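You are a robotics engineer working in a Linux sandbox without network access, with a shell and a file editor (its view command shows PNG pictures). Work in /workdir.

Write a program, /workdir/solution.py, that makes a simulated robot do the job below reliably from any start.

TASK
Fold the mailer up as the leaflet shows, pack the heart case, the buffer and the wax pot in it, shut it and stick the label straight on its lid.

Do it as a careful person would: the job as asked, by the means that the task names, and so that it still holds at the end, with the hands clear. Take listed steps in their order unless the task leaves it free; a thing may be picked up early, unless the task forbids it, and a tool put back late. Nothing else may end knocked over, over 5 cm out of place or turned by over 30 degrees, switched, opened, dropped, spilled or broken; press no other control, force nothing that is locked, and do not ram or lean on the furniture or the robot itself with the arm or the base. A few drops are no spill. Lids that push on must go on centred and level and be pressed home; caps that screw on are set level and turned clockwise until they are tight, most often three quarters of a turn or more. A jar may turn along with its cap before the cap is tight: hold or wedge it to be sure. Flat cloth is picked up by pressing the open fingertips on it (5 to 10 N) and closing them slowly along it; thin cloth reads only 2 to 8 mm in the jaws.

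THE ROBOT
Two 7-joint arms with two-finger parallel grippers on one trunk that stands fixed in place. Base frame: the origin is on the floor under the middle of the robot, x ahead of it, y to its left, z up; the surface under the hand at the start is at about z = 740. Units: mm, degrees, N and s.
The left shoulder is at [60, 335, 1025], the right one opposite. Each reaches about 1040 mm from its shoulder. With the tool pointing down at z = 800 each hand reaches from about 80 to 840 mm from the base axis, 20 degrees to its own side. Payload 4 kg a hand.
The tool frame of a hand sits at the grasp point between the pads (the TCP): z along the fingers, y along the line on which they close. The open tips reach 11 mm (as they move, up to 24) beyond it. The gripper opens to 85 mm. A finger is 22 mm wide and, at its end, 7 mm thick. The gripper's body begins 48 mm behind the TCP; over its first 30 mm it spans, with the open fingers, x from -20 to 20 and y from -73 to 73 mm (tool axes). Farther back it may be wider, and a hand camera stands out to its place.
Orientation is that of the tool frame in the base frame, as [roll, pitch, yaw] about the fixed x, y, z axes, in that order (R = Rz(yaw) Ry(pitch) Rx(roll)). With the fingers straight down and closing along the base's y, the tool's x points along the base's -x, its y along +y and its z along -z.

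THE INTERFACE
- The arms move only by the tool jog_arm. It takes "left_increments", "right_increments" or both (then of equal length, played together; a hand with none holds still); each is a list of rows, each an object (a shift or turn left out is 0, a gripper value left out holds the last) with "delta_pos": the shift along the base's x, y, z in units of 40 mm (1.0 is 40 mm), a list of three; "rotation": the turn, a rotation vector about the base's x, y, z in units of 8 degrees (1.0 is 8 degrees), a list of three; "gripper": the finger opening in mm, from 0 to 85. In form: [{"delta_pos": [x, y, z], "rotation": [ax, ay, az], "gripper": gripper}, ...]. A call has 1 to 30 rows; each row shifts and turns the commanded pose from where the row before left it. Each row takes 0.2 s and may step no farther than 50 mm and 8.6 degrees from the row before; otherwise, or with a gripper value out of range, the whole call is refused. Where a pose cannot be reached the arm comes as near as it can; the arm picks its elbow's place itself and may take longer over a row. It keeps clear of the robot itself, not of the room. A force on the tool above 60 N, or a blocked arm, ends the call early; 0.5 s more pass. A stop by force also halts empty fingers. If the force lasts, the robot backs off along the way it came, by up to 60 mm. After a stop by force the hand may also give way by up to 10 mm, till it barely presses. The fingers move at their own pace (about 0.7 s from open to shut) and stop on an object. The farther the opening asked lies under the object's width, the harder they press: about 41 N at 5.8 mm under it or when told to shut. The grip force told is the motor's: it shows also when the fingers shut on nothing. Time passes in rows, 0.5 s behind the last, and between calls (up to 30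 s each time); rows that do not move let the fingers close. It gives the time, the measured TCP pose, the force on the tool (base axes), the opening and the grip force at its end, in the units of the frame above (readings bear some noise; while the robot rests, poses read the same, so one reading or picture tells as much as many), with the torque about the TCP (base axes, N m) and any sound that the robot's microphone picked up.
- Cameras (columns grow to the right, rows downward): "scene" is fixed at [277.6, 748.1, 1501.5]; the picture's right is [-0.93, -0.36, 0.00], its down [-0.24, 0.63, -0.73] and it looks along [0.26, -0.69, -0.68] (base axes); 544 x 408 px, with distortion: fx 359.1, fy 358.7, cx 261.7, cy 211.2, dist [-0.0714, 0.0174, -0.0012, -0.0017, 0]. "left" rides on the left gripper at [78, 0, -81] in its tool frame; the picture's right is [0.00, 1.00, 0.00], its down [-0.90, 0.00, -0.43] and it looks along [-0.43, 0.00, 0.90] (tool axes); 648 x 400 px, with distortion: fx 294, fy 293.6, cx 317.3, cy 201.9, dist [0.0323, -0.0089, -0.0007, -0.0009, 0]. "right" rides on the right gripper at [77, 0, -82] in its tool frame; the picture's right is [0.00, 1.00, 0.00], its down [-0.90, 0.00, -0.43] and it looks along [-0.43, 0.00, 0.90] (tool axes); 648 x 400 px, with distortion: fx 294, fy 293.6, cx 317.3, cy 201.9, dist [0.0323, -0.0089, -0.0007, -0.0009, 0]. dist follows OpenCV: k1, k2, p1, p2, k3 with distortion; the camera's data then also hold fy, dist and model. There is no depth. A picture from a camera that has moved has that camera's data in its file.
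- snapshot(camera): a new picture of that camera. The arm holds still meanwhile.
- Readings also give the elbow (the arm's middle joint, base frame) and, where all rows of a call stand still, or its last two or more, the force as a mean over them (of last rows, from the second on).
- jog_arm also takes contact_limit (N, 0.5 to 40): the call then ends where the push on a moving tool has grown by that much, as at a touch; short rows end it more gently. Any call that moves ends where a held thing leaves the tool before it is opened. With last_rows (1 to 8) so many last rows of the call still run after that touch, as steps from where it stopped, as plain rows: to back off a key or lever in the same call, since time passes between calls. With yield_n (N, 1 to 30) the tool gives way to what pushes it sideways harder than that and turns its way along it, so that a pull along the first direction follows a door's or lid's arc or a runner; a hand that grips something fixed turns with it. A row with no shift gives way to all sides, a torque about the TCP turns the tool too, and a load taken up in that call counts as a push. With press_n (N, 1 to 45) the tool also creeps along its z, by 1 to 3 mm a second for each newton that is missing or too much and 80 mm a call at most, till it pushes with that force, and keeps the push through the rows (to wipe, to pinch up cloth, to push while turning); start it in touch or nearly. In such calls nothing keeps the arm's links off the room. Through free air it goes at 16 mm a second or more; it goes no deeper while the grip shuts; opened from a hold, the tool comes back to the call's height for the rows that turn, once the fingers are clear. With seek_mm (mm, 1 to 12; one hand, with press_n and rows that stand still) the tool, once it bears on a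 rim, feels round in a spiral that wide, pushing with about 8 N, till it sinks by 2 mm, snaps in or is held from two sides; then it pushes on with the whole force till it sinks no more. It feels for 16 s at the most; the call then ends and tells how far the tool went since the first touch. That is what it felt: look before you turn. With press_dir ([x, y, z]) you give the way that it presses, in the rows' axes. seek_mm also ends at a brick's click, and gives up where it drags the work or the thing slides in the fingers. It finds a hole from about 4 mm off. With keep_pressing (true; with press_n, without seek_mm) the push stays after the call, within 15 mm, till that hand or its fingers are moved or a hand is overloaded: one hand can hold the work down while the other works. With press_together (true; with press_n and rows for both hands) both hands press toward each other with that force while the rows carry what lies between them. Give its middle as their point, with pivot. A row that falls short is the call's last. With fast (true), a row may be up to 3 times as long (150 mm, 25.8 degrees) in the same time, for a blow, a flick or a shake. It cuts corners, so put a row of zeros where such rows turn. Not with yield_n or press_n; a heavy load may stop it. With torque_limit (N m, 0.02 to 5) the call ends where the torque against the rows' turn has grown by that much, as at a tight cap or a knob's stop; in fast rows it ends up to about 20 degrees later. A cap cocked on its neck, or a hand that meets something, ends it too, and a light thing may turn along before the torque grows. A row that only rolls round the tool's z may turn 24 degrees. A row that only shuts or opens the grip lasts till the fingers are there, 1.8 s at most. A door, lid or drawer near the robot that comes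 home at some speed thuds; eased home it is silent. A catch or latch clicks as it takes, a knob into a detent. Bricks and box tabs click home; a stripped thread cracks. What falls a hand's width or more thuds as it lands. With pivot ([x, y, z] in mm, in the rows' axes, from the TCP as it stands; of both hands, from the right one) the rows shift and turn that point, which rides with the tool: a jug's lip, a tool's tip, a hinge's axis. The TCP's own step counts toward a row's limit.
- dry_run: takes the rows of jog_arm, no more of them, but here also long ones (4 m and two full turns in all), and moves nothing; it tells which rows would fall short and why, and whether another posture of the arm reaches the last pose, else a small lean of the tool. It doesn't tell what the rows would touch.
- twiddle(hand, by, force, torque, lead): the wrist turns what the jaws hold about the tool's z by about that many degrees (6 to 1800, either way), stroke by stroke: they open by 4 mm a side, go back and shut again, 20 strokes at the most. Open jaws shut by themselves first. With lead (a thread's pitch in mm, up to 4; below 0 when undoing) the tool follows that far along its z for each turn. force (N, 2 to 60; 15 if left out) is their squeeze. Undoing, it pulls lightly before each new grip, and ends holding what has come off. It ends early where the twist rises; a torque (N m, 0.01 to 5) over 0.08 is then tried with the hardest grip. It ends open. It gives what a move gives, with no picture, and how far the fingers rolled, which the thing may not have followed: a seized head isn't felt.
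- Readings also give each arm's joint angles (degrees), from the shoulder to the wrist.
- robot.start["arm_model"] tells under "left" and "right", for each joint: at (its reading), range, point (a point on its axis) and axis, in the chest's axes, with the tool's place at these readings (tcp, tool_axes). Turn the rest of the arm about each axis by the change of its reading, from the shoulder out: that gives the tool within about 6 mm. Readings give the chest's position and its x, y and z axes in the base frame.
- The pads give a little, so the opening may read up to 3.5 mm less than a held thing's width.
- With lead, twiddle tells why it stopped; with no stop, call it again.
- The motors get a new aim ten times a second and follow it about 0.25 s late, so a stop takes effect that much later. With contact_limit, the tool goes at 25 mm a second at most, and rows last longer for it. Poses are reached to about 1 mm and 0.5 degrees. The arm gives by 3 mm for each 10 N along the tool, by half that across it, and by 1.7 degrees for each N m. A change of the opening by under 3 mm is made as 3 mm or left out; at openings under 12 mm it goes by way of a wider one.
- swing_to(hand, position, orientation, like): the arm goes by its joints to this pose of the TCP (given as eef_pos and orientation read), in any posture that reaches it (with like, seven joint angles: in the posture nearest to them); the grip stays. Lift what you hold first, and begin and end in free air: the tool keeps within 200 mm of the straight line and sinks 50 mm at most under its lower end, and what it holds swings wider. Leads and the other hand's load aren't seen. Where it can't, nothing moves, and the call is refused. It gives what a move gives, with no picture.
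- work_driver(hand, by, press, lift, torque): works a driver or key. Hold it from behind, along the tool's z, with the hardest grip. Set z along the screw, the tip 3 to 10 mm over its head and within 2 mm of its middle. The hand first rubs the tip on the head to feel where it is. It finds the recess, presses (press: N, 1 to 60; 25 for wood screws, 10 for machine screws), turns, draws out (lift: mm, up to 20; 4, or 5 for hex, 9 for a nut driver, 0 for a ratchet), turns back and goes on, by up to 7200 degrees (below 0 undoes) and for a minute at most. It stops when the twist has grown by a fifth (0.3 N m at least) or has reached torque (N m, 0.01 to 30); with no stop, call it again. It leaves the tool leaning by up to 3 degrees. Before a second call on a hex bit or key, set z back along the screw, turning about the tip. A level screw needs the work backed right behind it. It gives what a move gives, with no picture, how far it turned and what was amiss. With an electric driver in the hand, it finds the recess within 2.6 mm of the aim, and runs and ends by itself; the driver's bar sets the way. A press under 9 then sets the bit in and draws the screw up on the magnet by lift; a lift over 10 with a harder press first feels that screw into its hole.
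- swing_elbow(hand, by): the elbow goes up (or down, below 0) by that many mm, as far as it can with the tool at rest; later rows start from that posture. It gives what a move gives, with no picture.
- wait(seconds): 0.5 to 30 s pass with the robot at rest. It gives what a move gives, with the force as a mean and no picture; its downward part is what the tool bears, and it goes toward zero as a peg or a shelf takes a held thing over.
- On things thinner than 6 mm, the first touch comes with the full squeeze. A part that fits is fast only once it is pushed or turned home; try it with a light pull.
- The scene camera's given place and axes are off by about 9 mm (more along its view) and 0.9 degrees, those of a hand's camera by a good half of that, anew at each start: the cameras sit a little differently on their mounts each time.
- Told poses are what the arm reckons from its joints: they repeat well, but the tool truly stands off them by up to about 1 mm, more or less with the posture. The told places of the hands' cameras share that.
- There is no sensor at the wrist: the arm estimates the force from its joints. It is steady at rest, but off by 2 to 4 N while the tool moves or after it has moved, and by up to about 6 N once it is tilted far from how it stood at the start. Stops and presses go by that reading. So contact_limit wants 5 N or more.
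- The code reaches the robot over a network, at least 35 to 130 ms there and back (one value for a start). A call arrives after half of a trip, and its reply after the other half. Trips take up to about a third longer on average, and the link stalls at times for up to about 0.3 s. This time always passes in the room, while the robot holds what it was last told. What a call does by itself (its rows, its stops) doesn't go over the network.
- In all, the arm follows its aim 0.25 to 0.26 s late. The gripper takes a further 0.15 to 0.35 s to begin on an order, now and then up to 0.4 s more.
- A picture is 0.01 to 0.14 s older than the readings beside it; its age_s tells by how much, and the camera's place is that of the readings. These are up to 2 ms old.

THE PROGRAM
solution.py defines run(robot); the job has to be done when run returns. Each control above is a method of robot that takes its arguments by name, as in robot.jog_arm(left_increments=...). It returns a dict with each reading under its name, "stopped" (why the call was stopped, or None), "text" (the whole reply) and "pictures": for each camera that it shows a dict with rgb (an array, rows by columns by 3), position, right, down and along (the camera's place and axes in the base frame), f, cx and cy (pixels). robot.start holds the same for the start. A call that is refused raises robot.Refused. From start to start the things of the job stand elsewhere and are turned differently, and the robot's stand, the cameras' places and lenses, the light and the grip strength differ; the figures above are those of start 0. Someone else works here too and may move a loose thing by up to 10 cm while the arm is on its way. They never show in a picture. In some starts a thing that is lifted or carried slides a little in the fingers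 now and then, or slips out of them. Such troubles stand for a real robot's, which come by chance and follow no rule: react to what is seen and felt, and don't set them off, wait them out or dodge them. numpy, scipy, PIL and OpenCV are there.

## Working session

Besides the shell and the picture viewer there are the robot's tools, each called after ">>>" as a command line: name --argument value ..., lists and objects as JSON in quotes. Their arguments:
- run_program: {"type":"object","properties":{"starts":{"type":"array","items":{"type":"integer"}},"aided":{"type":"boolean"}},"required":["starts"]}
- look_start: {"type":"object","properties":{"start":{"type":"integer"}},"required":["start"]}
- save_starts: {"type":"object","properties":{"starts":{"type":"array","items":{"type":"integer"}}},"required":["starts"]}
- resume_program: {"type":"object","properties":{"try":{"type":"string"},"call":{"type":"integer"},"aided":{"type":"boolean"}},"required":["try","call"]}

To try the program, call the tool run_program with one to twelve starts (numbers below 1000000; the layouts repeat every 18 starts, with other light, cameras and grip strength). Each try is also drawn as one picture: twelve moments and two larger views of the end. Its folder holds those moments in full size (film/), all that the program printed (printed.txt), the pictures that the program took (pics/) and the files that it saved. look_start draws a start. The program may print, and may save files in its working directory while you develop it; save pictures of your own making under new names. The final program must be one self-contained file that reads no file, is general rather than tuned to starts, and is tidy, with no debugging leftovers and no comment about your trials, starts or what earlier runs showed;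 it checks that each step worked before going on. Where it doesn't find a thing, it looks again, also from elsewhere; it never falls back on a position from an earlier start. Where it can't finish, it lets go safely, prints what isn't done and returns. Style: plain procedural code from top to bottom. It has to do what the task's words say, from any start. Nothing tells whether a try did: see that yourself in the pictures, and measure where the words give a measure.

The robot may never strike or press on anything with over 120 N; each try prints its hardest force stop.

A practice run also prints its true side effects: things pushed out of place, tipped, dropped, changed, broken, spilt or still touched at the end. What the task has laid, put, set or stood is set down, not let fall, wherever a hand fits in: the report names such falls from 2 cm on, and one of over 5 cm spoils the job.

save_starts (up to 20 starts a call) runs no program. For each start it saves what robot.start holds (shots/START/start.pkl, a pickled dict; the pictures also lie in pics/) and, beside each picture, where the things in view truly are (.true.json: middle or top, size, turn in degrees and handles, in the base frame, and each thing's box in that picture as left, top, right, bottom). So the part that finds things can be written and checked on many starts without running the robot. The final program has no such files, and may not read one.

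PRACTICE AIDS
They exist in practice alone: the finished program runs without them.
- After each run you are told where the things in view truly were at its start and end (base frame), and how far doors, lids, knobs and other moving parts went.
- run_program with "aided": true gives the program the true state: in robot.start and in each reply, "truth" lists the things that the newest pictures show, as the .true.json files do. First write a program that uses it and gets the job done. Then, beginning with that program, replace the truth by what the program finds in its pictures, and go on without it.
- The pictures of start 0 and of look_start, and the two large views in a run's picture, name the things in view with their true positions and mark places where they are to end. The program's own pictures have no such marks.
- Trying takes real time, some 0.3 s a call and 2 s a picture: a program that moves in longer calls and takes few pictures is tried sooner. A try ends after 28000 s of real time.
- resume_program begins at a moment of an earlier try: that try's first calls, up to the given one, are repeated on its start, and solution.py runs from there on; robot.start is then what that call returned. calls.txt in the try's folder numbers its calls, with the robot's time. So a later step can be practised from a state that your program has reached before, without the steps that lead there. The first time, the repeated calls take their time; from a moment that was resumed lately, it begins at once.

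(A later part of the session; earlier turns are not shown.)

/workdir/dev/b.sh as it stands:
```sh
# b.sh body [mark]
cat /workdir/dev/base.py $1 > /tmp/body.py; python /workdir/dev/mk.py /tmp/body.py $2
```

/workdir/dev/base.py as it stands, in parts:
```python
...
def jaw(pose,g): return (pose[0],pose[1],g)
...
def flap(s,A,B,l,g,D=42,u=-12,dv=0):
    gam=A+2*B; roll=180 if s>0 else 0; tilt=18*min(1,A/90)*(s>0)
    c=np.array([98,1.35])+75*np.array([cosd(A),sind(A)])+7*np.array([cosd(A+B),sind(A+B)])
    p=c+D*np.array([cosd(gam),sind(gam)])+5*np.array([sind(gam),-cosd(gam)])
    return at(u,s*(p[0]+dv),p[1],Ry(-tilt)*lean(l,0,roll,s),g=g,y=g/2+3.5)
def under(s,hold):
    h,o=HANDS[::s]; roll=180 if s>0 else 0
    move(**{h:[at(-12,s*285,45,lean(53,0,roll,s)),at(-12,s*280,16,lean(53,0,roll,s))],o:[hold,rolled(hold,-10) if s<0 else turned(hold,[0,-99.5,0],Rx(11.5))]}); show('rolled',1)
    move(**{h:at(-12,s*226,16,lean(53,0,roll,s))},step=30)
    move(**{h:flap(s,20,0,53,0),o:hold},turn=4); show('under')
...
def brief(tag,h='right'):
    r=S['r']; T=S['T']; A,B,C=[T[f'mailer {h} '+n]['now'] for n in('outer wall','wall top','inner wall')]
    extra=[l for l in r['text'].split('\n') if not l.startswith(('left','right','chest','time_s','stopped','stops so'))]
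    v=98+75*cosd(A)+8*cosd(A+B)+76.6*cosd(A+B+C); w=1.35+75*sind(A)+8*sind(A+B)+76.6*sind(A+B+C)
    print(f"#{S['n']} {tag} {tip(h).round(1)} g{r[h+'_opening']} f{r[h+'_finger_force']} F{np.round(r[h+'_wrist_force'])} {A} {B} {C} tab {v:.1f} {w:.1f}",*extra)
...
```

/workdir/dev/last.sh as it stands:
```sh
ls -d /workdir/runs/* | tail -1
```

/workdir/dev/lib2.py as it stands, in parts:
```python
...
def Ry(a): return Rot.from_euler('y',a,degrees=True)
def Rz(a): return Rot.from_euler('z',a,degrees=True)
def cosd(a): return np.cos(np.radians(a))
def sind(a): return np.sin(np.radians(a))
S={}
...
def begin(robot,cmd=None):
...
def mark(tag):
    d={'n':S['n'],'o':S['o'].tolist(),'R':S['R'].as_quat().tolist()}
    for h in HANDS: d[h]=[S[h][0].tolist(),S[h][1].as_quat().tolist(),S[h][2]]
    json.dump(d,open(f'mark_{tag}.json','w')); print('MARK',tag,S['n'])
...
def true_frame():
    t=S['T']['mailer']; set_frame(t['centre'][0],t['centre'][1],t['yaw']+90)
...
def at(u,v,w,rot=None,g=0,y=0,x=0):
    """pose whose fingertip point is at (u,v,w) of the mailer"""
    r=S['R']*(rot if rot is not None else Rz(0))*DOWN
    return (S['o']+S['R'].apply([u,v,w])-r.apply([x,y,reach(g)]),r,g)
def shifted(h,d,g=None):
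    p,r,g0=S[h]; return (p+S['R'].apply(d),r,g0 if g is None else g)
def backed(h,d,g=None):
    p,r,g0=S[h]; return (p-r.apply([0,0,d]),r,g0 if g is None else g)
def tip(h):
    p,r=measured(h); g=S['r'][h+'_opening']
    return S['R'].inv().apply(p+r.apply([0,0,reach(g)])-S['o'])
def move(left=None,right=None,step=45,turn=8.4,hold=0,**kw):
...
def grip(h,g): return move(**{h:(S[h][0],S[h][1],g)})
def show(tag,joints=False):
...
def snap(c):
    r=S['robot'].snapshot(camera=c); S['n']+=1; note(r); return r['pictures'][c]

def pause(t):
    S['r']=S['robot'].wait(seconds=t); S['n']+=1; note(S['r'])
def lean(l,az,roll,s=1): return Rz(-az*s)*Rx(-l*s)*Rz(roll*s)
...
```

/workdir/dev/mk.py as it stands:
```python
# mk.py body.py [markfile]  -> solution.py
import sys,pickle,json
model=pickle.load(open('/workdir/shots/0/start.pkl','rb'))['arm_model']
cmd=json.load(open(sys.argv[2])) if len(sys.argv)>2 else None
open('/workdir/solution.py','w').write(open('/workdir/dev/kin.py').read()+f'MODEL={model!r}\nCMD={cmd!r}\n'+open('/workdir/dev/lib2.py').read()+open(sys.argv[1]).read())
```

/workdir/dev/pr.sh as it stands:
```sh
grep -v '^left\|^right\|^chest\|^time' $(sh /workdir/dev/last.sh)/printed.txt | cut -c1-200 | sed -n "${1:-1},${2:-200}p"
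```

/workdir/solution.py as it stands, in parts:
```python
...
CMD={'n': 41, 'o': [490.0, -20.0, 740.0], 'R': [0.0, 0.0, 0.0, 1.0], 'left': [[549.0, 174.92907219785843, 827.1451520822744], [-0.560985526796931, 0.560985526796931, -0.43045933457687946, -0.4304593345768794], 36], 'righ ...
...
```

>>> resume_program --try "044_start0" --call 41 --aided true

```text
start 0: the program ran to its end; ended at 140 s after 17 calls; force stops 1, the hardest at 67 N; side effects: pk box right side is still touched; pk box right inner is still touched; pk box left side is still touched; pk box left inner is still touched; picture: runs/045_start0/film.png
truly, at the start (base frame, mm): mailer middle [517.0, -25.0, 741.0], turned -106.0 degrees; heart case middle [440.0, 416.0, 748.0], turned 170.0 degrees; mailer inside top [520.0, -26.0, 743.0], turned -106.0 degrees; buffer middle [646.0, 325.0, 748.0], turned 115.0 degrees; wax pot middle [730.0, 192.0, 748.0], turned 25.0 degrees; label middle [691.0, -386.0, 815.0], turned -65.0 degrees; mailer right outer wall middle [478.0, -155.0, 741.0], turned to -0.0 degrees (shut 90.0, open 0.0); mailer right wall top middle [467.0, -194.0, 741.0], turned to 0.0 degrees (shut 90.0, open 0.0); mailer right back ear middle [573.0, -168.0, 741.0], turned to 0.0 degrees (shut 90.0, open 0.0); mailer right inner wall middle [455.0, -233.0, 741.0], turned to 0.0 degrees (shut 90.0, open 0.0); mailer right front ear middle [391.0, -114.0, 741.0], turned to -0.0 degrees (shut 90.0, open 0.0); mailer back wall middle [609.0, -52.0, 741.0], turned to -0.0 degrees (shut 90.0, open 0.0); mailer right lid wing middle [667.0, -189.0, 741.0], turned to 0.0 degrees (shut 90.0, open 0.0); mailer left front ear middle [460.0, 119.0, 741.0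], turned to -0.0 degrees (shut 90.0, open 0.0); mailer front wall middle [424.0, 2.0, 741.0], turned to -0.0 degrees (shut 90.0, open 0.0); mailer lid middle [700.0, -79.0, 741.0], turned to -0.0 degrees (shut 90.0, open 0.0)
truly, at the end (base frame, mm): mailer middle [492.0, -19.0, 742.0], turned -90.0 degrees; heart case middle [440.0, 416.0, 748.0], turned 170.0 degrees; mailer inside top [496.0, -19.0, 743.0], turned -90.0 degrees; buffer middle [646.0, 325.0, 748.0], turned 115.0 degrees; wax pot middle [730.0, 192.0, 748.0], turned 25.0 degrees; label middle [691.0, -386.0, 815.0], turned -65.0 degrees; mailer right wall top middle [492.0, -114.0, 817.0], turned to 84.8 degrees (shut 90.0, open 0.0); mailer left wall top middle [492.0, 76.0, 817.0], turned to 91.2 degrees (shut 90.0, open 0.0); mailer right inner wall middle [492.0, -111.0, 780.0], turned to 95.6 degrees (shut 90.0, open 0.0); mailer right outer wall middle [492.0, -118.0, 779.0], turned to 90.0 degrees (shut 90.0, open 0.0); mailer left inner wall middle [492.0, 63.0, 781.0], turned to 73.7 degrees (shut 90.0, open 0.0); mailer left front ear middle [458.0, 76.0, 779.0], turned to 89.5 degrees (shut 90.0, open 0.0); mailer left outer wall middle [492.0, 79.0, 780.0], turned to 89.2 degrees (shut 90.0, open 0.0); mailer right front ear middle [458.0, -114.0, 778.0], turned to 89.6 degrees (shut 90.0, open 0.0); mailer right back ear middle [525.0, -114.0, 778.0], turned to 89.6 degrees (shut 90.0, open 0.0); mailer left back ear middle [525.0, 76.0, 778.0], turned to 89.5 degrees (shut 90.0, open 0.0)
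truly, parts that move: mailer right outer wall turns from 90 (shut) to 0 (open) degrees: -0 at the start, -0 to 90.3 on the way, 90 at the end; mailer right wall top turns from 90 (shut) to 0 (open) degrees: 0 at the start, 0 to 85.4 on the way, 84.8 at the end; mailer right back ear turns from 90 (shut) to 0 (open) degrees: 0 at the start, 0 to 89.8 on the way, 89.6 at the end; mailer right inner wall turns from 90 (shut) to 0 (open) degrees: 0 at the start, 0 to 110.6 on the way, 95.6 at the end; mailer right front ear turns from 90 (shut) to 0 (open) degrees: -0 at the start, -0 to 89.9 on the way, 89.6 at the end; mailer back wall turns from 90 (shut) to 0 (open) degrees: -0 at the start, -0 to 90.2 on the way, 89.8 at the end; mailer right lid wing turns from 90 (shut) to 0 (open) degrees: 0 at the start, 0 to 1.3 on the way, 1.3 at the end; mailer left front ear turns from 90 (shut) to 0 (open) degrees: -0 at the start, -16.4 to 158.8 on the way, 89.5 at the end
9] g0.0 F[0,2,-4] R[-11.9,-94.3,39.2] g9.7 F[0,0,1] gap 120/262
      [492, -20, 742] 0.0 0 bw=90 lbe=157 lfe=88 rbe=90 rfe=90 riw=95 rlw=1 row=90 rwt=85
#49 t122 ear free: L[21.3,185.0,45.8] g0.0 F[2,0,-3] R[-12.2,-94.3,39.2] g9.7 F[-1,0,2] gap 225/326
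      [491, -19, 742] 0.0 0 fw=88 rbe=90 rfe=90 riw=95 rlw=1 row=90 rwt=85
#49 t122 ears: L[21.3,185.0,45.8] g0.0 F[2,0,-3] R[-12.2,-94.3,39.2] g9.7 F[-1,0,2] gap 225/326
      [-16, 52, -7, 104, -58, 54, -122][377, 426, 1284] [-6, 55, -58, 99, 54, 59, 108][398, -373, 1272]
      [491, -19, 742] 0.0 0 fw=88 rbe=90 rfe=90 riw=95 rlw=1 row=90 rwt=85
MARK Lears 49
#50 t127 turned: L[-10.8,285.2,61.2] g0.0 F[2,2,-3] R[-12.1,-94.3,39.2] g9.7 F[-1,0,2] gap 318/408
      [-54, 64, -46, 102, -11, 47, 30][274, 638, 1216] [-6, 55, -58, 99, 54, 59, 108][398, -373, 1272]
      [491, -19, 742] 0.0 0 bw=90 fw=88 rbe=90 rfe=90 riw=95 rlw=1 row=90 rwt=85
#51 t129 rolled: L[-10.4,279.5,16.5] g0.0 F[1,2,-3] R[-12.0,-101.9,39.7] g9.7 F[0,2,1] gap 353/488
      [-52, 69, -44, 101, -10, 43, 32][293, 644, 1181] [-18, 56, -63, 105, 54, 49, 114][388, -447, 1262]
      [491, -21, 761] 0.0 11 bw=90 fw=88 rbe=90 rfe=90 riw=95 rlw=1 row=90 rwt=85
#53 t131 under: L[-11.0,218.3,36.8] g0.0 F[2,4,-5] R[-12.1,-94.5,39.5] g9.7 F[-1,-1,1] gap 260/365
      [491, -19, 743] 0.0 1 fw=88 liw=8 low=17 lwt=8 rbe=90 rfe=90 riw=95 rlw=1 row=90 rwt=85
#54 t133 A90: L[-10.5,93.2,123.9] g0.0 F[3,4,-5] R[-12.4,-94.0,39.6] g9.7 F[-1,-1,1] gap 119/192
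      [-31, 44, -56, 124, -23, 4, 21][304, 488, 1329] [-6, 55, -58, 99, 54, 58, 108][397, -374, 1273]
      [491, -19, 742] 0.0 0 liw=6 low=90 lwt=7 rbe=90 rfe=90 riw=95 rlw=1 row=90 rwt=85
#55 t135 B45: L[-6.9,82.7,76.5] g62.5 F[1,2,-2] R[-12.2,-93.5,39.3] g9.7 F[0,0,1] gap 69/169
      [12, 32, -18, 121, -29, 4, 6][279, 289, 1382] [-6, 54, -58, 99, 54, 58, 108][397, -373, 1273]
      [491, -18, 742] 0.0 0 lbe=90 lfe=89 liw=11 low=89 lwt=74 rbe=90 rfe=90 riw=95 row=90 rwt=85
MARK B45left 55
#56 B85 [-9.1 90.2 41.9] g20.9 f14.7 F[1. 1. 7.] 89.4 98.3 63.9 tab 66.7 2.6
MARK B85left 56
#57 pinch [-9.3 90.9 42. ] g20.9 f37.7 F[ 2. -0.  8.] 89.3 97.8 64.9 tab 67.3 2.5
STOP stopped in row 7 (left hand): the force on the tool passed its limit at 67 N (the readings are from after the stop); the commanded pose is now the mea
#58 t140 stopped: L[-7.6,91.7,41.9] g19.6 F[1,3,1] R[-11.6,-94.3,39.3] g9.7 F[1,-2,2] gap 60/119
      [492, -19, 742] 0.0 0 lbe=90 lfe=90 liw=74 low=89 lwt=91 rbe=90 rfe=90 riw=96 row=90 rwt=85
```

```bash
cd /workdir; sh dev/pr.sh 1 16
```

```text
#43 t104 turned: L[-58.9,194.0,61.2] g0.0 F[3,1,-3] R[-12.1,-94.3,39.2] g9.7 F[-1,0,1] gap 231/325
      [-21, 46, -8, 119, -60, 50, -112][341, 443, 1317] [-6, 55, -58, 99, 54, 59, 108][398, -373, 1272]
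      [491, -19, 742] 0.0 0 fw=88 lfe=-16 lwt=1 rbe=90 rfe=90 riw=95 rlw=1 row=90 rwt=85
#45 t111 ear160: L[-32.7,63.6,14.8] g0.0 F[3,2,-5] R[-12.4,-94.3,39.3] g9.7 F[-1,2,1] gap 117/260
      [491, -19, 742] 0.0 0 fw=88 lfe=159 rbe=90 rfe=90 riw=95 rlw=1 row=90 rwt=85
#46 t113 ear free: L[-19.1,184.7,45.9] g0.0 F[3,2,-5] R[-12.1,-94.2,39.2] g9.7 F[0,1,1] gap 224/325
      [491, -19, 742] 0.0 0 fw=88 rbe=90 rfe=90 riw=95 rlw=1 row=90 rwt=85
#46 t113 ear: L[-19.1,184.7,45.9] g0.0 F[3,2,-5] R[-12.1,-94.2,39.2] g9.7 F[0,1,1] gap 224/325
      [-18, 50, -8, 112, -60, 51, -116][364, 436, 1296] [-6, 55, -58, 99, 54, 59, 107][398, -373, 1272]
      [491, -19, 742] 0.0 0 fw=88 rbe=90 rfe=90 riw=95 rlw=1 row=90 rwt=85
#48 t120 ear160: L[34.5,63.0,14.9] g0.0 F[0,2,-4] R[-11.9,-94.3,39.2] g9.7 F[0,0,1] gap 120/262
      [492, -20, 742] 0.0 0 bw=90 lbe=157 lfe=88 rbe=90 rfe=90 riw=95 rlw=1 row=90 rwt=85
#49 t122 ear free: L[21.3,185.0,45.8] g0.0 F[2,0,-3] R[-12.2,-94.3,39.2] g9.7 F[-1,0,2] gap 225/326
      [491, -19, 742] 0.0 0 fw=88 rbe=90 rfe=90 riw=95 rlw=1 row=90 rwt=85
#49 t122 ears: L[21.3,185.0,45.8] g0.0 F[2,0,-3] R[-12.2,-94.3,39.2] g9.7 F[-1,0,2] gap 225/326
      [-16, 52, -7, 104, -58, 54, -122][377, 426, 1284] [-6, 55, -58, 99, 54, 59, 108][398, -373, 1272]
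```

```bash
cd /workdir; cat >> dev/base.py <<'E'
def roll_over(s):
    h='left' if s>0 else 'right'
    go=lambda P,**k: move(**{h:[flap(s,*a) for a in P]},**k)
    go([(32,1,53,0,44),(45,2,52,0,47),(60,4,50,0,50),(75,6,45,0,53),(90,8,40,0,56)],step=20); brief('A90',h); mark('A90'+h)
    go([(90,14,36,14,56),(90,20,32,28,56),(90,26,29,42,56),(90,32,26,56,55),(90,38,23,66,55),(90,45,20,72,54)],step=20); brief('B45',h)
    go([(90,51,18,69,54),(90,56,15,65,53),(90,62,12,58,53),(90,68,10,50,52)],step=20); brief('B68',h)
    go([(90,74,8,39,50)],step=20); brief('B74',h)
    go([(90,80,5,27,44)],step=20); brief('B80',h)
    go([(90,85,2,18,37)],step=20); brief('B85',h); mark('B85'+h)
    seat(s)
def seat(s):
    h='left' if s>0 else 'right'; R=Ry(-18)*Rz(180) if s>0 else Rz(0); w0=15.5 if s>0 else 5.5
    move(**{h:[at(-12,s*94.5,44,R,g=6),at(-12,s*94.5,47,R,g=6)]},hold=2); brief('pinch',h)
    move(**{h:at(-12,s*94.5,w0-15,R,g=6)},step=5); brief('drag',h)
    grip(h,13); brief('pressed',h)
    move(**{h:at(-12,s*94.5,40,R,g=13)},step=20); brief('up',h)
E
cat > dev/t1.py <<'E'
def run(robot):
    begin(robot,CMD)
    try:
        hold=at(-12,-94.5,40)
        move(left=[at(0,230,90,lean(53,0,270)),at(-12,285,60,lean(53,0,180))]); show('turned',1)
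        under(1,hold); roll_over(1); mark('left'); snap('scene'); snap('left')
    except Halt: pass
E
sh dev/b.sh dev/t1.py runs/045_start0/mark_Lears.json
```

```text
(no output)
```

>>> resume_program --try "045_start0" --call 49 --aided true

```text
start 0: the program ran to its end; ended at 145 s after 12 calls; force stops 1, the hardest at 64 N; side effects: pk box right side is still touched; pk box right inner is still touched; pk box left side is still touched; pk box left inner is still touched; picture: runs/046_start0/film.png
truly, at the start (base frame, mm): mailer middle [517.0, -25.0, 741.0], turned -106.0 degrees; heart case middle [440.0, 416.0, 748.0], turned 170.0 degrees; mailer inside top [520.0, -26.0, 743.0], turned -106.0 degrees; buffer middle [646.0, 325.0, 748.0], turned 115.0 degrees; wax pot middle [730.0, 192.0, 748.0], turned 25.0 degrees; label middle [691.0, -386.0, 815.0], turned -65.0 degrees; mailer right outer wall middle [478.0, -155.0, 741.0], turned to -0.0 degrees (shut 90.0, open 0.0); mailer right wall top middle [467.0, -194.0, 741.0], turned to 0.0 degrees (shut 90.0, open 0.0); mailer right back ear middle [573.0, -168.0, 741.0], turned to 0.0 degrees (shut 90.0, open 0.0); mailer right inner wall middle [455.0, -233.0, 741.0], turned to 0.0 degrees (shut 90.0, open 0.0); mailer right front ear middle [391.0, -114.0, 741.0], turned to -0.0 degrees (shut 90.0, open 0.0); mailer back wall middle [609.0, -52.0, 741.0], turned to -0.0 degrees (shut 90.0, open 0.0); mailer right lid wing middle [667.0, -189.0, 741.0], turned to 0.0 degrees (shut 90.0, open 0.0); mailer left front ear middle [460.0, 119.0, 741.0], turned to -0.0 degrees (shut 90.0, open 0.0); mailer front wall middle [424.0, 2.0, 741.0], turned to -0.0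 degrees (shut 90.0, open 0.0); mailer lid middle [700.0, -79.0, 741.0], turned to -0.0 degrees (shut 90.0, open 0.0)
truly, at the end (base frame, mm): mailer middle [492.0, -19.0, 742.0], turned -90.0 degrees; heart case middle [440.0, 416.0, 748.0], turned 170.0 degrees; mailer inside top [496.0, -19.0, 743.0], turned -90.0 degrees; buffer middle [646.0, 325.0, 748.0], turned 115.0 degrees; wax pot middle [730.0, 192.0, 748.0], turned 25.0 degrees; label middle [691.0, -386.0, 815.0], turned -65.0 degrees; mailer right wall top middle [492.0, -114.0, 817.0], turned to 84.8 degrees (shut 90.0, open 0.0); mailer left front ear middle [459.0, 76.0, 778.0], turned to 89.5 degrees (shut 90.0, open 0.0); mailer left inner wall middle [492.0, 67.0, 782.0], turned to 93.1 degrees (shut 90.0, open 0.0); mailer left outer wall middle [492.0, 79.0, 779.0], turned to 89.3 degrees (shut 90.0, open 0.0); mailer left wall top middle [492.0, 76.0, 817.0], turned to 77.5 degrees (shut 90.0, open 0.0); mailer right inner wall middle [492.0, -111.0, 780.0], turned to 95.6 degrees (shut 90.0, open 0.0); mailer right outer wall middle [492.0, -118.0, 779.0], turned to 89.7 degrees (shut 90.0, open 0.0); mailer right front ear middle [459.0, -114.0, 778.0], turned to 89.5 degrees (shut 90.0, open 0.0); mailer right back ear middle [525.0, -114.0, 778.0], turned to 89.5 degrees (shut 90.0, open 0.0); mailer left back ear middle [525.0, 76.0, 778.0], turned to 89.5 degrees (shut 90.0, open 0.0)
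truly, parts that move: mailer right outer wall turns from 90 (shut) to 0 (open) degrees: -0 at the start, -0 to 90.3 on the way, 89.7 at the end; mailer right wall top turns from 90 (shut) to 0 (open) degrees: 0 at the start, 0 to 85.6 on the way, 84.8 at the end; mailer right back ear turns from 90 (shut) to 0 (open) degrees: 0 at the start, 0 to 89.9 on the way, 89.5 at the end; mailer right inner wall turns from 90 (shut) to 0 (open) degrees: 0 at the start, 0 to 95.6 on the way, 95.6 at the end; mailer right front ear turns from 90 (shut) to 0 (open) degrees: -0 at the start, -0 to 89.9 on the way, 89.5 at the end; mailer back wall turns from 90 (shut) to 0 (open) degrees: -0 at the start, -0 to 89.9 on the way, 89.8 at the end; mailer right lid wing turns from 90 (shut) to 0 (open) degrees: 0 at the start, 0 to 1.3 on the way, 1.3 at the end; mailer left front ear turns from 90 (shut) to 0 (open) degrees: -0 at the start, -16.4 to 158.8 on the way, 89.5 at the end
#50 t127 turned: L[-10.5,285.0,60.6] g0.0 F[2,3,-4] R[-12.1,-94.3,39.2] g9.7 F[0,0,2] gap 318/408
      [-54, 64, -47, 102, -10, 47, 28][274, 639, 1214] [-6, 55, -58, 99, 54, 59, 108][398, -373, 1272]
      [491, -20, 742] 0.0 0 bw=90 fw=88 rbe=90 rfe=90 riw=95 rlw=1 row=90 rwt=85
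#51 t129 rolled: L[-10.3,279.7,16.6] g0.0 F[2,2,-4] R[-12.6,-102.3,39.3] g9.7 F[0,-1,0] gap 353/485
      [-53, 69, -45, 101, -9, 44, 30][292, 645, 1179] [-18, 56, -63, 105, 54, 49, 113][387, -444, 1264]
      [491, -22, 760] 0.0 11 bw=90 fw=88 rbe=90 rfe=90 riw=95 rlw=1 row=90 rwt=85
#53 t131 under: L[-10.6,218.0,37.4] g0.0 F[2,3,-5] R[-12.1,-94.5,39.4] g9.7 F[0,0,0] gap 260/364
      [491, -19, 743] 0.0 1 fw=88 liw=8 low=17 lwt=8 rbe=90 rfe=90 riw=95 rlw=1 row=90 rwt=85
#54 A90 [ -9.9  88.8 137.6] g0.0 f33.1 F[ 2.  3. -5.] 17.2 7.3 6.6 tab 242.5 66.4
MARK A90left 54
#55 B45 [-6.7 75.7 75.2] g72.8 f0.5 F[ 2.  1. -2.] 88.8 74.1 12.3 tab 15.6 85.1
#56 B68 [-8.8 78.8 41.6] g48.8 f1.0 F[ 2. -0.  0.] 88.7 98.2 33.4 tab 33.3 25.8
#57 B74 [-9.9 82.5 36.1] g38.7 f1.1 F[ 1. -1. -2.] 88.9 97.9 45.8 tab 45.0 14.5
#58 B80 [-10.4  88.   37.4] g27.3 f1.5 F[ 2. -1. -3.] 89.1 98.0 58.1 tab 59.1 5.8
#59 B85 [-10.7  91.1  42.3] g21.6 f15.5 F[ 1. -2. -2.] 89.3 97.9 64.7 tab 67.2 2.5
MARK B85left 59
#60 pinch [-11.2  93.2  47.2] g20.5 f32.9 F[ 0. -2. -4.] 89.2 91.3 73.5 tab 69.9 2.6
STOP stopped in row 10 (left hand): the force on the tool passed its limit at 64 N (the readings are from after the stop); the commanded pose is now the me
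#61 t145 stopped: L[-7.9,92.7,33.8] g17.2 F[1,3,0] R[-11.0,-94.7,39.4] g9.7 F[0,-1,4] gap 61/120
      [492, -19, 742] 0.0 0 lbe=90 lfe=90 liw=93 low=89 lwt=78 rbe=90 rfe=90 riw=96 row=90 rwt=85
```

```bash
cd /workdir; cat >> dev/base.py <<'E'
def astride(s,l,g,w=72,under=0):
    R=Ry(-18*(s>0))*lean(l,0,180*(s>0),s)
    p,r,_=at(-12-11.7*(s>0),s*99.35,w,R,g=g,y=-g/2)
    return (p+r.apply([0,0,38]),r,max(6,g-under))
def roll_over(s):
    h='left' if s>0 else 'right'
    go=lambda P,**k: move(**{h:[flap(s,*a) for a in P]},**k)
    go([(32,1,53,0),(45,2,52,0),(60,4,50,0),(75,6,45,0),(90,8,40,0)],step=20); brief('A90',h); mark('A90'+h)
    go([(90,14,36,12),(90,20,32,24),(90,26,29,36),(90,32,26,48),(90,38,23,58),(90,45,20,62)],step=20); brief('B45',h); mark('B45'+h)
    roll_down(s)
def roll_down(s):
    h='left' if s>0 else 'right'
    go=lambda P,**k: move(**{h:[flap(s,*a) for a in P]},**k)
    go([(90,51,15,59),(90,56,9,55),(90,62,3,48)],step=20); brief('B62',h)
    move(**{h:[astride(s,-4,45,76),astride(s,-10,41,74),astride(s,-15,37)]}); brief('-15',h); mark('lean'+h)
    for l,g in[(-12,31),(-9,25),(-6,19),(-3,14),(0,9.7)]:
        move(**{h:astride(s,l,g,72,4)}); brief(f'l{l}',h)
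    seat(s)
def seat(s):
    h='left' if s>0 else 'right'; R=Ry(-18)*Rz(180) if s>0 else Rz(0); w0=15.5 if s>0 else 5.5
    move(**{h:at(-12,s*94.5,w0-15,R,g=6)},step=5); brief('drag',h)
    grip(h,13); brief('pressed',h)
    move(**{h:at(-12,s*94.5,40,R,g=13)},step=20); brief('up',h)
E
cat > dev/t1.py <<'E'
def run(robot):
    begin(robot,CMD)
    try:
        roll_down(1); mark('left'); show('end',1); snap('scene'); snap('left')
    except Halt: pass
E
sh dev/b.sh dev/t1.py runs/045_start0/mark_B45left.json
```

```text
(no output)
```

>>> resume_program --try "045_start0" --call 55 --aided true

```text
start 0: the program ran to its end; ended at 150 s after 12 calls; force stops 0; side effects: pk box right side is still touched; pk box right inner is still touched; picture: runs/047_start0/film.png
truly, at the start (base frame, mm): mailer middle [517.0, -25.0, 741.0], turned -106.0 degrees; heart case middle [440.0, 416.0, 748.0], turned 170.0 degrees; mailer inside top [520.0, -26.0, 743.0], turned -106.0 degrees; buffer middle [646.0, 325.0, 748.0], turned 115.0 degrees; wax pot middle [730.0, 192.0, 748.0], turned 25.0 degrees; label middle [691.0, -386.0, 815.0], turned -65.0 degrees; mailer right outer wall middle [478.0, -155.0, 741.0], turned to -0.0 degrees (shut 90.0, open 0.0); mailer right wall top middle [467.0, -194.0, 741.0], turned to 0.0 degrees (shut 90.0, open 0.0); mailer right back ear middle [573.0, -168.0, 741.0], turned to 0.0 degrees (shut 90.0, open 0.0); mailer right inner wall middle [455.0, -233.0, 741.0], turned to 0.0 degrees (shut 90.0, open 0.0); mailer right front ear middle [391.0, -114.0, 741.0], turned to -0.0 degrees (shut 90.0, open 0.0); mailer back wall middle [609.0, -52.0, 741.0], turned to -0.0 degrees (shut 90.0, open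 0.0); mailer right lid wing middle [667.0, -189.0, 741.0], turned to 0.0 degrees (shut 90.0, open 0.0); mailer left front ear middle [460.0, 119.0, 741.0], turned to -0.0 degrees (shut 90.0, open 0.0); mailer front wall middle [424.0, 2.0, 741.0], turned to -0.0 degrees (shut 90.0, open 0.0); mailer lid middle [700.0, -79.0, 741.0], turned to -0.0 degrees (shut 90.0, open 0.0)
truly, at the end (base frame, mm): mailer middle [491.0, -21.0, 742.0], turned -90.0 degrees; heart case middle [440.0, 416.0, 748.0], turned 170.0 degrees; mailer inside top [495.0, -21.0, 743.0], turned -90.0 degrees; buffer middle [646.0, 325.0, 748.0], turned 115.0 degrees; wax pot middle [730.0, 192.0, 748.0], turned 25.0 degrees; label middle [691.0, -386.0, 815.0], turned -65.0 degrees; mailer right wall top middle [491.0, -116.0, 817.0], turned to 84.7 degrees (shut 90.0, open 0.0); mailer left wall top middle [491.0, 74.0, 817.0], turned to 87.2 degrees (shut 90.0, open 0.0); mailer right inner wall middle [491.0, -113.0, 780.0], turned to 95.7 degrees (shut 90.0, open 0.0); mailer right outer wall middle [491.0, -119.0, 779.0], turned to 90.0 degrees (shut 90.0, open 0.0); mailer left inner wall middle [491.0, 71.0, 780.0], turned to 92.3 degrees (shut 90.0, open 0.0); mailer right front ear middle [458.0, -116.0, 778.0], turned to 89.6 degrees (shut 90.0, open 0.0); mailer left outer wall middle [491.0, 78.0, 779.0], turned to 89.6 degrees (shut 90.0, open 0.0); mailer left back ear middle [524.0, 74.0, 778.0], turned to 89.5 degrees (shut 90.0, open 0.0); mailer right lid wing middle [551.0, -136.0, 874.0], turned to 1.2 degrees (shut 90.0, open 0.0); mailer front wall middle [432.0, -21.0, 779.0], turned to 89.0 degrees (shut 90.0, open 0.0)
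truly, parts that move: mailer right outer wall turns from 90 (shut) to 0 (open) degrees: -0 at the start, -0 to 90.3 on the way, 90 at the end; mailer right wall top turns from 90 (shut) to 0 (open) degrees: 0 at the start, 0 to 85.1 on the way, 84.7 at the end; mailer right back ear turns from 90 (shut) to 0 (open) degrees: 0 at the start, 0 to 89.9 on the way, 89.6 at the end; mailer right inner wall turns from 90 (shut) to 0 (open) degrees: 0 at the start, 0 to 95.7 on the way, 95.7 at the end; mailer right front ear turns from 90 (shut) to 0 (open) degrees: -0 at the start, -0 to 89.9 on the way, 89.6 at the end; mailer back wall turns from 90 (shut) to 0 (open) degrees: -0 at the start, -0 to 89.8 on the way, 89.8 at the end; mailer right lid wing turns from 90 (shut) to 0 (open) degrees: 0 at the start, 0 to 1.3 on the way, 1.2 at the end; mailer left front ear turns from 90 (shut) to 0 (open) degrees: -0 at the start, -0 to 90.2 on the way, 89.5 at the end
#56 B62 [-10.3  80.8  61.8] g48.4 f0.7 F[0. 2. 1.] 87.8 93.6 21.8 tab 22.5 45.9
#57 -15 [-9.6 92.1 35.2] g36.1 f2.1 F[-2.  3.  2.] 90.3 99.5 61.1 tab 64.7 2.6
MARK leanleft 57
#58 l-12 [-9.9 92.2 35.3] g29.3 f7.5 F[0. 4. 0.] 90.3 83.6 82.6 tab 71.8 2.7
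#59 l-9 [-9.7 93.7 36.2] g21.6 f6.5 F[1. 4. 1.] 90.3 72.5 99.6 tab 79.8 2.8
STOP stopped in row 1 (left hand): the held thing left the tool; the commanded pose is now the measured one
#60 l-6 [-10.9  95.4  35.9] g12.8 f0.7 F[-1.  2. -1.] 90.3 68.6 110.4 tab 89.2 2.6
#61 l-3 [-11.7  94.3  36. ] g10.8 f2.1 F[-1.  2. -2.] 90.3 74.6 105.3 tab 90.2 1.8
#62 l0 [-11.5  94.7  35.7] g9.7 f27.8 F[ 2.  2. -2.] 90.0 76.8 103.5 tab 90.6 1.6
#63 drag [-8.1 92.8 13. ] g9.7 f20.8 F[-2.  6. 21.] 89.9 87.7 92.7 tab 90.5 0.1 heard: click, click
#64 pressed [-8.4 93.5 13.6] g12.3 f0.6 F[ 1.  1. -1.] 89.6 87.2 92.3 tab 89.3 0.2
#65 up [-11.7  94.5  40.3] g12.3 f0.0 F[-1.  2. -2.] 89.6 87.2 92.3 tab 89.3 0.2
MARK left 65
#65 t150 end: L[-11.7,94.5,40.3] g12.3 F[-1,2,-2] R[-11.9,-96.1,39.3] g9.7 F[-1,-1,1] gap 61/114
      [56, 37, 25, 115, -14, 17, -25][206, 121, 1359] [-6, 54, -57, 99, 54, 59, 108][397, -373, 1273]
      [491, -21, 742] 0.0 0 lbe=90 lfe=90 liw=92 low=90 lwt=87 rbe=90 rfe=90 riw=96 rlw=1 row=90 rwt=85
```

```bash
cd /workdir; cat >> dev/base.py <<'E'
def corner(s,g=0,out=0):
    return at(59,s*(58+out*.707),173+out*.707,lean(45,0,90,s),g=g)
def wing(s,ph,out=0,D=45):
    off=11*abs(cosd(ph))+3*sind(ph)+1.35+out
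    return at(59-D*sind(ph)+off*cosd(ph),s*(87+D*cosd(ph)+off*sind(ph)),136,lean(65,-12*ph/180,180*(s>0),s))
def fold_wing(s):
    h='left' if s>0 else 'right'
    move(**{h:[at(20,s*195,150,lean(65,0,180*(s>0),s)),at(90,s*190,140,lean(65,0,180*(s>0),s)),wing(s,0,12)]}); show('behind',1)
    move(**{h:[wing(s,a) for a in(10,30,50,70,90,110,130,145,160,170,178)]},step=14); show('wing',1)
    pause(4)
    move(**{h:[wing(s,a,4) for a in(150,120,90)]+[at(0,s*160,150,lean(65,0,180*(s>0),s))]},step=30); snap('scene'); show('free')
def wings():
    grip('right',24); move(left=jaw(S['left'],24))
    move(left=[backed('left',60),at(-20,150,140,lean(40,0,180))],right=[backed('right',60),at(-20,-150,200,lean(30,0,45,-1),g=30)])
    move(right=[corner(-1,30,90),corner(-1,30)]); grip('right',0); show('corner',1); mark('cornerR')
    fold_wing(1); mark('wingL')
    move(left=[at(10,170,220,lean(55,0,135),g=30),corner(1,30,90),corner(1,30)]); grip('left',0); show('corner',1)
    grip('right',30); move(right=[corner(-1,30,90),at(10,-190,200,lean(55,0,45,-1))]); mark('cornerL')
    fold_wing(-1); mark('wings')
E
cat > dev/t1.py <<'E'
def run(robot):
    begin(robot,CMD); true_frame()
    try:
        wings(); snap('right')
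    except Halt: pass
E
sh dev/b.sh dev/t1.py runs/047_start0/mark_left.json
```

```text
(no output)
```

>>> resume_program --try "047_start0" --call 65 --aided true

```text
start 0: the program ran to its end; ended at 193 s after 20 calls; force stops 0; side effects: pk box lid is still touched; pk box flap is still touched; picture: runs/048_start0/film.png
truly, at the start (base frame, mm): mailer middle [517.0, -25.0, 741.0], turned -106.0 degrees; heart case middle [440.0, 416.0, 748.0], turned 170.0 degrees; mailer inside top [520.0, -26.0, 743.0], turned -106.0 degrees; buffer middle [646.0, 325.0, 748.0], turned 115.0 degrees; wax pot middle [730.0, 192.0, 748.0], turned 25.0 degrees; label middle [691.0, -386.0, 815.0], turned -65.0 degrees; mailer right outer wall middle [478.0, -155.0, 741.0], turned to -0.0 degrees (shut 90.0, open 0.0); mailer right wall top middle [467.0, -194.0, 741.0], turned to 0.0 degrees (shut 90.0, open 0.0); mailer right back ear middle [573.0, -168.0, 741.0], turned to 0.0 degrees (shut 90.0, open 0.0); mailer right inner wall middle [455.0, -233.0, 741.0], turned to 0.0 degrees (shut 90.0, open 0.0); mailer right front ear middle [391.0, -114.0, 741.0], turned to -0.0 degrees (shut 90.0, open 0.0); mailer back wall middle [609.0, -52.0, 741.0], turned to -0.0 degrees (shut 90.0, open 0.0); mailer right lid wing middle [667.0, -189.0, 741.0], turned to 0.0 degrees (shut 90.0, open 0.0); mailer left front ear middle [460.0, 119.0, 741.0], turned to -0.0 degrees (shut 90.0, open 0.0); mailer front wall middle [424.0, 2.0, 741.0], turned to -0.0 degrees (shut 90.0, open 0.0); mailer lid middle [700.0, -79.0, 741.0], turned to -0.0 degrees (shut 90.0, open 0.0)
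truly, at the end (base frame, mm): mailer middle [491.0, -19.0, 742.0], turned -90.0 degrees; heart case middle [440.0, 416.0, 748.0], turned 170.0 degrees; mailer inside top [495.0, -19.0, 743.0], turned -90.0 degrees; buffer middle [646.0, 325.0, 748.0], turned 115.0 degrees; wax pot middle [730.0, 192.0, 748.0], turned 25.0 degrees; mailer left lid wing middle [522.0, 63.0, 874.0], turned to 100.1 degrees (shut 90.0, open 0.0); mailer tuck flap middle [550.0, -19.0, 965.0], turned to -0.1 degrees (shut 90.0, open 0.0); mailer lid middle [550.0, -19.0, 874.0], turned to 0.2 degrees (shut 90.0, open 0.0); mailer right lid wing middle [523.0, -101.0, 874.0], turned to 100.0 degrees (shut 90.0, open 0.0); mailer right wall top middle [491.0, -114.0, 817.0], turned to 83.7 degrees (shut 90.0, open 0.0); mailer left wall top middle [491.0, 76.0, 817.0], turned to 87.2 degrees (shut 90.0, open 0.0); mailer right outer wall middle [491.0, -118.0, 779.0], turned to 89.7 degrees (shut 90.0, open 0.0); mailer right inner wall middle [491.0, -111.0, 780.0], turned to 95.8 degrees (shut 90.0, open 0.0); mailer right front ear middle [458.0, -114.0, 778.0], turned to 89.5 degrees (shut 90.0, open 0.0); mailer right back ear middle [524.0, -114.0, 778.0], turned to 89.5 degrees (shut 90.0, open 0.0); mailer left back ear middle [523.0, 76.0, 778.0], turned to 89.5 degrees (shut 90.0, open 0.0)
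truly, parts that move: mailer right outer wall turns from 90 (shut) to 0 (open) degrees: -0 at the start, -0 to 90.3 on the way, 89.7 at the end; mailer right wall top turns from 90 (shut) to 0 (open) degrees: 0 at the start, 0 to 85 on the way, 83.7 at the end; mailer right back ear turns from 90 (shut) to 0 (open) degrees: 0 at the start, 0 to 89.9 on the way, 89.5 at the end; mailer right inner wall turns from 90 (shut) to 0 (open) degrees: 0 at the start, 0 to 95.8 on the way, 95.8 at the end; mailer right front ear turns from 90 (shut) to 0 (open) degrees: -0 at the start, -0 to 89.9 on the way, 89.5 at the end; mailer back wall turns from 90 (shut) to 0 (open) degrees: -0 at the start, -0 to 89.8 on the way, 89.8 at the end; mailer right lid wing turns from 90 (shut) to 0 (open) degrees: 0 at the start, 0 to 172 on the way, 100 at the end; mailer left front ear turns from 90 (shut) to 0 (open) degrees: -0 at the start, -0 to -0 on the way, -0 at the end
#70 t160 corner: L[-19.2,149.6,141.0] g0.0 F[2,2,-2] R[58.5,-59.6,172.9] g2.9 F[-1,-1,0] gap 212/394
      [-9, 32, -10, 111, -48, 50, 36][277, 370, 1383] [-32, 55, -63, 93, 4, 43, 76][344, -520, 1270]
      [488, -20, 742] 0.0 0 lbe=90 liw=92 low=90 lwt=87 rbe=90 rlw=1 rwt=84
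MARK cornerR 70
#71 t162 behind: L[83.9,132.6,136.7] g0.0 F[3,1,-5] R[58.5,-59.6,172.8] g2.9 F[-2,1,0] gap 189/446
      [-19, 55, -16, 90, -58, 66, 48][385, 446, 1266] [-32, 55, -63, 93, 4, 43, 76][344, -520, 1270]
      [488, -20, 742] 0.0 0 lbe=90 liw=92 low=90 lwt=87 rbe=90 rlw=1 rwt=84
#72 t166 wing: L[43.9,42.0,136.6] g0.0 F[-1,6,-5] R[61.0,-61.1,173.3] g3.3 F[4,-4,1] gap 103/359
      [-16, 51, -26, 112, -86, 44, 67][370, 424, 1293] [-32, 55, -63, 93, 4, 42, 75][342, -520, 1272]
      [493, -20, 742] -1.0 0 bw=90 lbe=90 liw=92 llw=172 low=90 lwt=87 rlw=1 rwt=84
#75 t172 free: L[-0.4,160.5,151.0] g0.0 F[2,2,-5] R[58.4,-59.7,172.9] g2.9 F[-1,0,1] gap 219/470
      [489, -20, 742] 0.0 0 lbe=90 liw=92 llw=100 low=90 lwt=87 rbe=90 rlw=1 rwt=84
MARK wingL 75
#77 t177 corner: L[58.6,57.7,173.2] g2.9 F[1,0,-3] R[58.9,-59.7,172.9] g2.9 F[0,3,0] gap 105/321
      [-12, 42, -30, 92, -34, 47, 104][333, 395, 1338] [-32, 55, -63, 93, 4, 43, 76][344, -520, 1271]
      [490, -19, 742] 0.0 0 lbe=90 liw=92 llw=100 lwt=87 rbe=90 riw=96 rlw=1 rwt=84
MARK cornerL 79
#80 t183 behind: L[59.1,57.8,173.3] g2.9 F[3,1,-3] R[83.7,-134.6,135.9] g0.0 F[-1,0,-1] gap 189/445
      [-12, 42, -30, 92, -34, 46, 104][333, 395, 1339] [-49, 93, -90, 88, 34, 55, 161][329, -654, 1011]
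      [490, -19, 742] 0.0 0 lbe=90 llw=100 lwt=87 rbe=90 riw=96 rlw=1 row=90 rwt=84
#81 t187 wing: L[59.7,58.4,173.6] g2.9 F[4,3,-3] R[43.9,-44.8,135.9] g0.0 F[-4,-2,0] gap 103/358
      [-12, 42, -31, 93, -35, 46, 104][330, 395, 1341] [-46, 82, -78, 112, 42, 18, 140][341, -638, 1087]
      [492, -19, 742] 1.0 0 bw=90 llw=100 lwt=87 rbe=90 riw=96 rlw=172 row=90 rwt=84
#84 t193 free: L[58.9,58.0,173.4] g2.9 F[3,2,-3] R[-0.5,-162.4,150.8] g0.0 F[0,1,0] gap 219/470
      [491, -19, 742] 0.0 0 lbe=90 llw=100 lwt=87 rbe=90 rfe=90 riw=96 rlw=100 row=90 rwt=84
MARK wings 84
```

```bash
cd /workdir; cat >> dev/base.py <<'E'
def lidpt(th,ps,x,side,out=0,v=0):
    a=th+ps; n=1.35+out
    return at(59-114*sind(th)-x*sind(a)+n*cosd(a)-11*side,v,76.35+114*cosd(th)+x*cosd(a)+n*sind(a),Rz(180))
def steady(w): return at(-15,-96,w,lean(35,0,0,-1),g=14,y=7)
def lidinfo(tag):
    r=S['r']; T=S['T']; extra=[l for l in r['text'].split('\n') if not l.startswith(('left','right','chest','time_s','stopped','stops so'))]
    print(f"#{S['n']} {tag} {tip('left').round(1)} F{np.round(r['left_wrist_force'])} R{np.round(r['right_wrist_force'])}",[(T['mailer '+n]['now'] if 'mailer '+n in S['seen'] else None) for n in('lid','tuck flap','left lid wing','right lid wing','front wall')],T['mailer']['centre'],T['mailer']['yaw'],*extra)
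def shut():
    move(right=[steady(110),steady(82)]); move(right=steady(69),step=5); show('steady',1)
    grip('left',30); move(left=[corner(1,30,90),at(90,70,280,lean(15,0,135)),lidpt(0,0,100,-1,20),lidpt(0,0,28,-1,15)]); show('behind',1); mark('steady')
    for P in([(10,2,28),(20,5,28),(30,8,26)],[(40,10,24),(50,12,22)],[(60,14,20),(70,14,20),(78,14,22)]):
        move(left=[lidpt(*p,-1) for p in P],step=18); lidinfo(str(P[-1]))
    mark('over')
    for p in[(84,18,46),(84,45,46),(78,70,46),(68,88,46),(58,100,46),(51,106,46),(50,114,46),(57,110,46),(63,106,46)]:
        move(left=lidpt(*p,1),step=12); lidinfo(str(p))
    move(left=[shifted('left',[-8,0,5]),shifted('left',[-8,0,70]),lidpt(62,0,-14,-1,15)]); lidinfo('free'); mark('tucked')
    for th in(70,80,88,91,94):
        move(left=lidpt(th,0,-14,-1),step=10); lidinfo(str(th))
    pause(2)
    move(left=shifted('left',[0,0,90])); lidinfo('off'); pause(5); snap('left'); lidinfo('wait'); mark('shut')
E
cat > dev/t1.py <<'E'
def run(robot):
    begin(robot,CMD); true_frame()
    try:
        shut()
    except Halt: pass
E
sh dev/b.sh dev/t1.py runs/048_start0/mark_wings.json
```

```text
(no output)
```

>>> resume_program --try "048_start0" --call 84 --aided true

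```text
start 0: the program ran to its end; ended at 234 s after 26 calls; force stops 0; side effects: pk box right roll is still touched; picture: runs/049_start0/film.png
truly, at the start (base frame, mm): mailer middle [517.0, -25.0, 741.0], turned -106.0 degrees; heart case middle [440.0, 416.0, 748.0], turned 170.0 degrees; mailer inside top [520.0, -26.0, 743.0], turned -106.0 degrees; buffer middle [646.0, 325.0, 748.0], turned 115.0 degrees; wax pot middle [730.0, 192.0, 748.0], turned 25.0 degrees; label middle [691.0, -386.0, 815.0], turned -65.0 degrees; mailer right outer wall middle [478.0, -155.0, 741.0], turned to -0.0 degrees (shut 90.0, open 0.0); mailer right wall top middle [467.0, -194.0, 741.0], turned to 0.0 degrees (shut 90.0, open 0.0); mailer right back ear middle [573.0, -168.0, 741.0], turned to 0.0 degrees (shut 90.0, open 0.0); mailer right inner wall middle [455.0, -233.0, 741.0], turned to 0.0 degrees (shut 90.0, open 0.0); mailer right front ear middle [391.0, -114.0, 741.0], turned to -0.0 degrees (shut 90.0, open 0.0); mailer back wall middle [609.0, -52.0, 741.0], turned to -0.0 degrees (shut 90.0, open 0.0); mailer right lid wing middle [667.0, -189.0, 741.0], turned to 0.0 degrees (shut 90.0, open 0.0); mailer left front ear middle [460.0, 119.0, 741.0], turned to -0.0 degrees (shut 90.0, open 0.0); mailer front wall middle [424.0, 2.0, 741.0], turned to -0.0 degrees (shut 90.0, open 0.0); mailer lid middle [700.0, -79.0, 741.0], turned to -0.0 degrees (shut 90.0, open 0.0)
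truly, at the end (base frame, mm): mailer middle [499.0, -20.0, 741.0], turned -93.0 degrees; heart case middle [440.0, 416.0, 748.0], turned 170.0 degrees; buffer middle [646.0, 325.0, 748.0], turned 115.0 degrees; wax pot middle [730.0, 192.0, 748.0], turned 25.0 degrees; label middle [691.0, -386.0, 815.0], turned -65.0 degrees; mailer right wall top middle [494.0, -114.0, 817.0], turned to 83.8 degrees (shut 90.0, open 0.0); mailer right lid wing middle [490.0, -102.0, 826.0], turned to 99.6 degrees (shut 90.0, open 0.0); mailer tuck flap middle [431.0, -16.0, 895.0], turned to 9.0 degrees (shut 90.0, open 0.0); mailer right outer wall middle [494.0, -118.0, 779.0], turned to 90.3 degrees (shut 90.0, open 0.0); mailer right inner wall middle [495.0, -111.0, 780.0], turned to 95.7 degrees (shut 90.0, open 0.0); mailer lid middle [509.0, -20.0, 849.0], turned to 55.0 degrees (shut 90.0, open 0.0); mailer front wall middle [441.0, -17.0, 779.0], turned to 90.7 degrees (shut 90.0, open 0.0); mailer left lid wing middle [498.0, 63.0, 826.0], turned to 99.7 degrees (shut 90.0, open 0.0); mailer back wall middle [557.0, -23.0, 779.0], turned to 90.9 degrees (shut 90.0, open 0.0); mailer left wall top middle [504.0, 75.0, 817.0], turned to 86.8 degrees (shut 90.0, open 0.0); mailer left inner wall middle [504.0, 72.0, 780.0], turned to 92.6 degrees (shut 90.0, open 0.0)
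truly, parts that move: mailer right outer wall turns from 90 (shut) to 0 (open) degrees: -0 at the start, -0 to 90.3 on the way, 90.3 at the end; mailer right wall top turns from 90 (shut) to 0 (open) degrees: 0 at the start, 0 to 84.7 on the way, 83.8 at the end; mailer right back ear turns from 90 (shut) to 0 (open) degrees: 0 at the start, 0 to 0 on the way, 0 at the end; mailer right inner wall turns from 90 (shut) to 0 (open) degrees: 0 at the start, 0 to 95.8 on the way, 95.7 at the end; mailer right front ear turns from 90 (shut) to 0 (open) degrees: -0 at the start, -0 to 90 on the way, 89.9 at the end; mailer back wall turns from 90 (shut) to 0 (open) degrees: -0 at the start, -0 to 91 on the way, 90.9 at the end; mailer right lid wing turns from 90 (shut) to 0 (open) degrees: 0 at the start, 0 to 172 on the way, 99.6 at the end; mailer left front ear turns from 90 (shut) to 0 (open) degrees: -0 at the start, -0 to -0 on the way, -0 at the end
#89 (30, 8, 26) [ -1.5   0.2 197.4] F[ 1. -0. -2.] R[-3. -3. 18.] [29.4, 2.0, 100.1, 99.9, 89.4] [491.0, -19.0, 741.0] -90.0
#90 (50, 12, 22) [-36.5   0.4 162.8] F[ 4.  0. -1.] R[-4. -3. 18.] [50.0, 2.0, 100.0, 99.8, 89.4] [491.0, -19.0, 741.0] -90.0
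#91 (78, 14, 22) [-64.4   1.  101.4] F[2. 2. 1.] R[-3. -3. 18.] [78.6, 2.0, 100.0, 99.8, 89.4] [491.0, -19.0, 741.0] -90.0
MARK over 91
#92 (84, 18, 46) [-110.2    0.6   80.5] F[ 1.  1. -0.] R[-3. -3. 18.] [87.4, 2.7, 99.9, 99.7, 89.4] [491.0, -19.0, 741.0] -90.0
#93 (84, 45, 46) [-103.7   -0.    62.2] F[-4.  2.  4.] R[-3. -3. 18.] [87.8, 28.9, 99.9, 99.7, 90.7] [491.0, -19.0, 741.0] -90.0
#94 (78, 70, 46) [-90.8   0.7  63.6] F[-6.  2.  2.] R[ 2.  1. 14.] [87.7, 30.4, 99.8, 99.7, 91.0] [499.0, -20.0, 741.0] -93.0
#95 (68, 88, 46) [-76.8   0.5  77.9] F[-1.  1. -3.] R[ 2.  1. 14.] [87.6, 14.0, 99.8, 99.6, 90.9] [499.0, -20.0, 741.0] -93.0
#96 (58, 100, 46) [-66.2   0.2  95.8] F[-0.  0. -2.] R[ 2.  1. 14.] [80.2, 13.0, 99.8, 99.6, 90.9] [499.0, -20.0, 741.0] -93.0
#97 (51, 106, 46) [-59.6   0.2 107. ] F[ 1.  1. -2.] R[ 1.  1. 14.] [74.9, 12.8, 99.8, 99.6, 90.8] [499.0, -20.0, 741.0] -93.0
#98 (50, 114, 46) [-53.3   1.1 106.2] F[ 1.  1. -1.] R[ 1.  1. 14.] [75.3, 12.8, 99.8, 99.6, 90.8] [499.0, -20.0, 741.0] -93.0
#99 (57, 110, 46) [-59.5   0.4  94.4] F[ 3.  1. -0.] R[ 1.  1. 14.] [80.6, 12.4, 99.8, 99.6, 90.8] [499.0, -20.0, 741.0] -93.0
#100 (63, 106, 46) [-63.8   0.2  84. ] F[ 1.  1. -1.] R[ 1.  1. 14.] [85.4, 12.4, 99.8, 99.6, 90.7] [499.0, -20.0, 741.0] -93.0
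#101 free [-10.5   0.2 138.8] F[-1.  2. -2.] R[ 2.  1. 14.] [54.4, 12.4, 99.8, 99.6, 90.7] [499.0, -20.0, 741.0] -93.0
MARK tucked 101
#102 70 [-24.1   0.5 112.1] F[ 0.  0. -0.] R[ 2.  1. 14.] [70.4, 12.3, 99.8, 99.6, 90.7] [499.0, -20.0, 741.0] -93.0
#103 80 [-29.    0.2  95.8] F[ 1.  1. -0.] R[ 2.  1. 14.] [79.5, 12.3, 99.8, 99.6, 90.7] [499.0, -20.0, 741.0] -93.0
#104 88 [-29.9  -0.   82.2] F[-1.  2. -0.] R[ 2.  1. 14.] [86.7, 12.2, 99.7, 99.6, 90.7] [499.0, -20.0, 741.0] -93.0
#105 91 [-29.9   0.   79.5] F[-2.  2.  4.] R[ 2.  1. 14.] [88.0, 11.1, 99.7, 99.6, 90.7] [499.0, -20.0, 741.0] -93.0
#106 94 [-29.8   0.   79.2] F[-4.  5. 13.] R[ 2.  1. 14.] [88.2, 9.0, 99.7, 99.6, 90.7] [499.0, -20.0, 741.0] -93.0
#108 off [-30.1  -0.8 163.2] F[ 1. -1. -2.] R[ 2.  1. 14.] [55.0, 9.0, 99.7, 99.6, 90.7] [499.0, -20.0, 741.0] -93.0
#110 wait [-30.3  -0.3 162.8] F[ 1. -1. -2.] R[ 2.  1. 14.] [55.0, 9.0, 99.7, 99.6, 90.7] [499.0, -20.0, 741.0] -93.0
MARK shut 110
```

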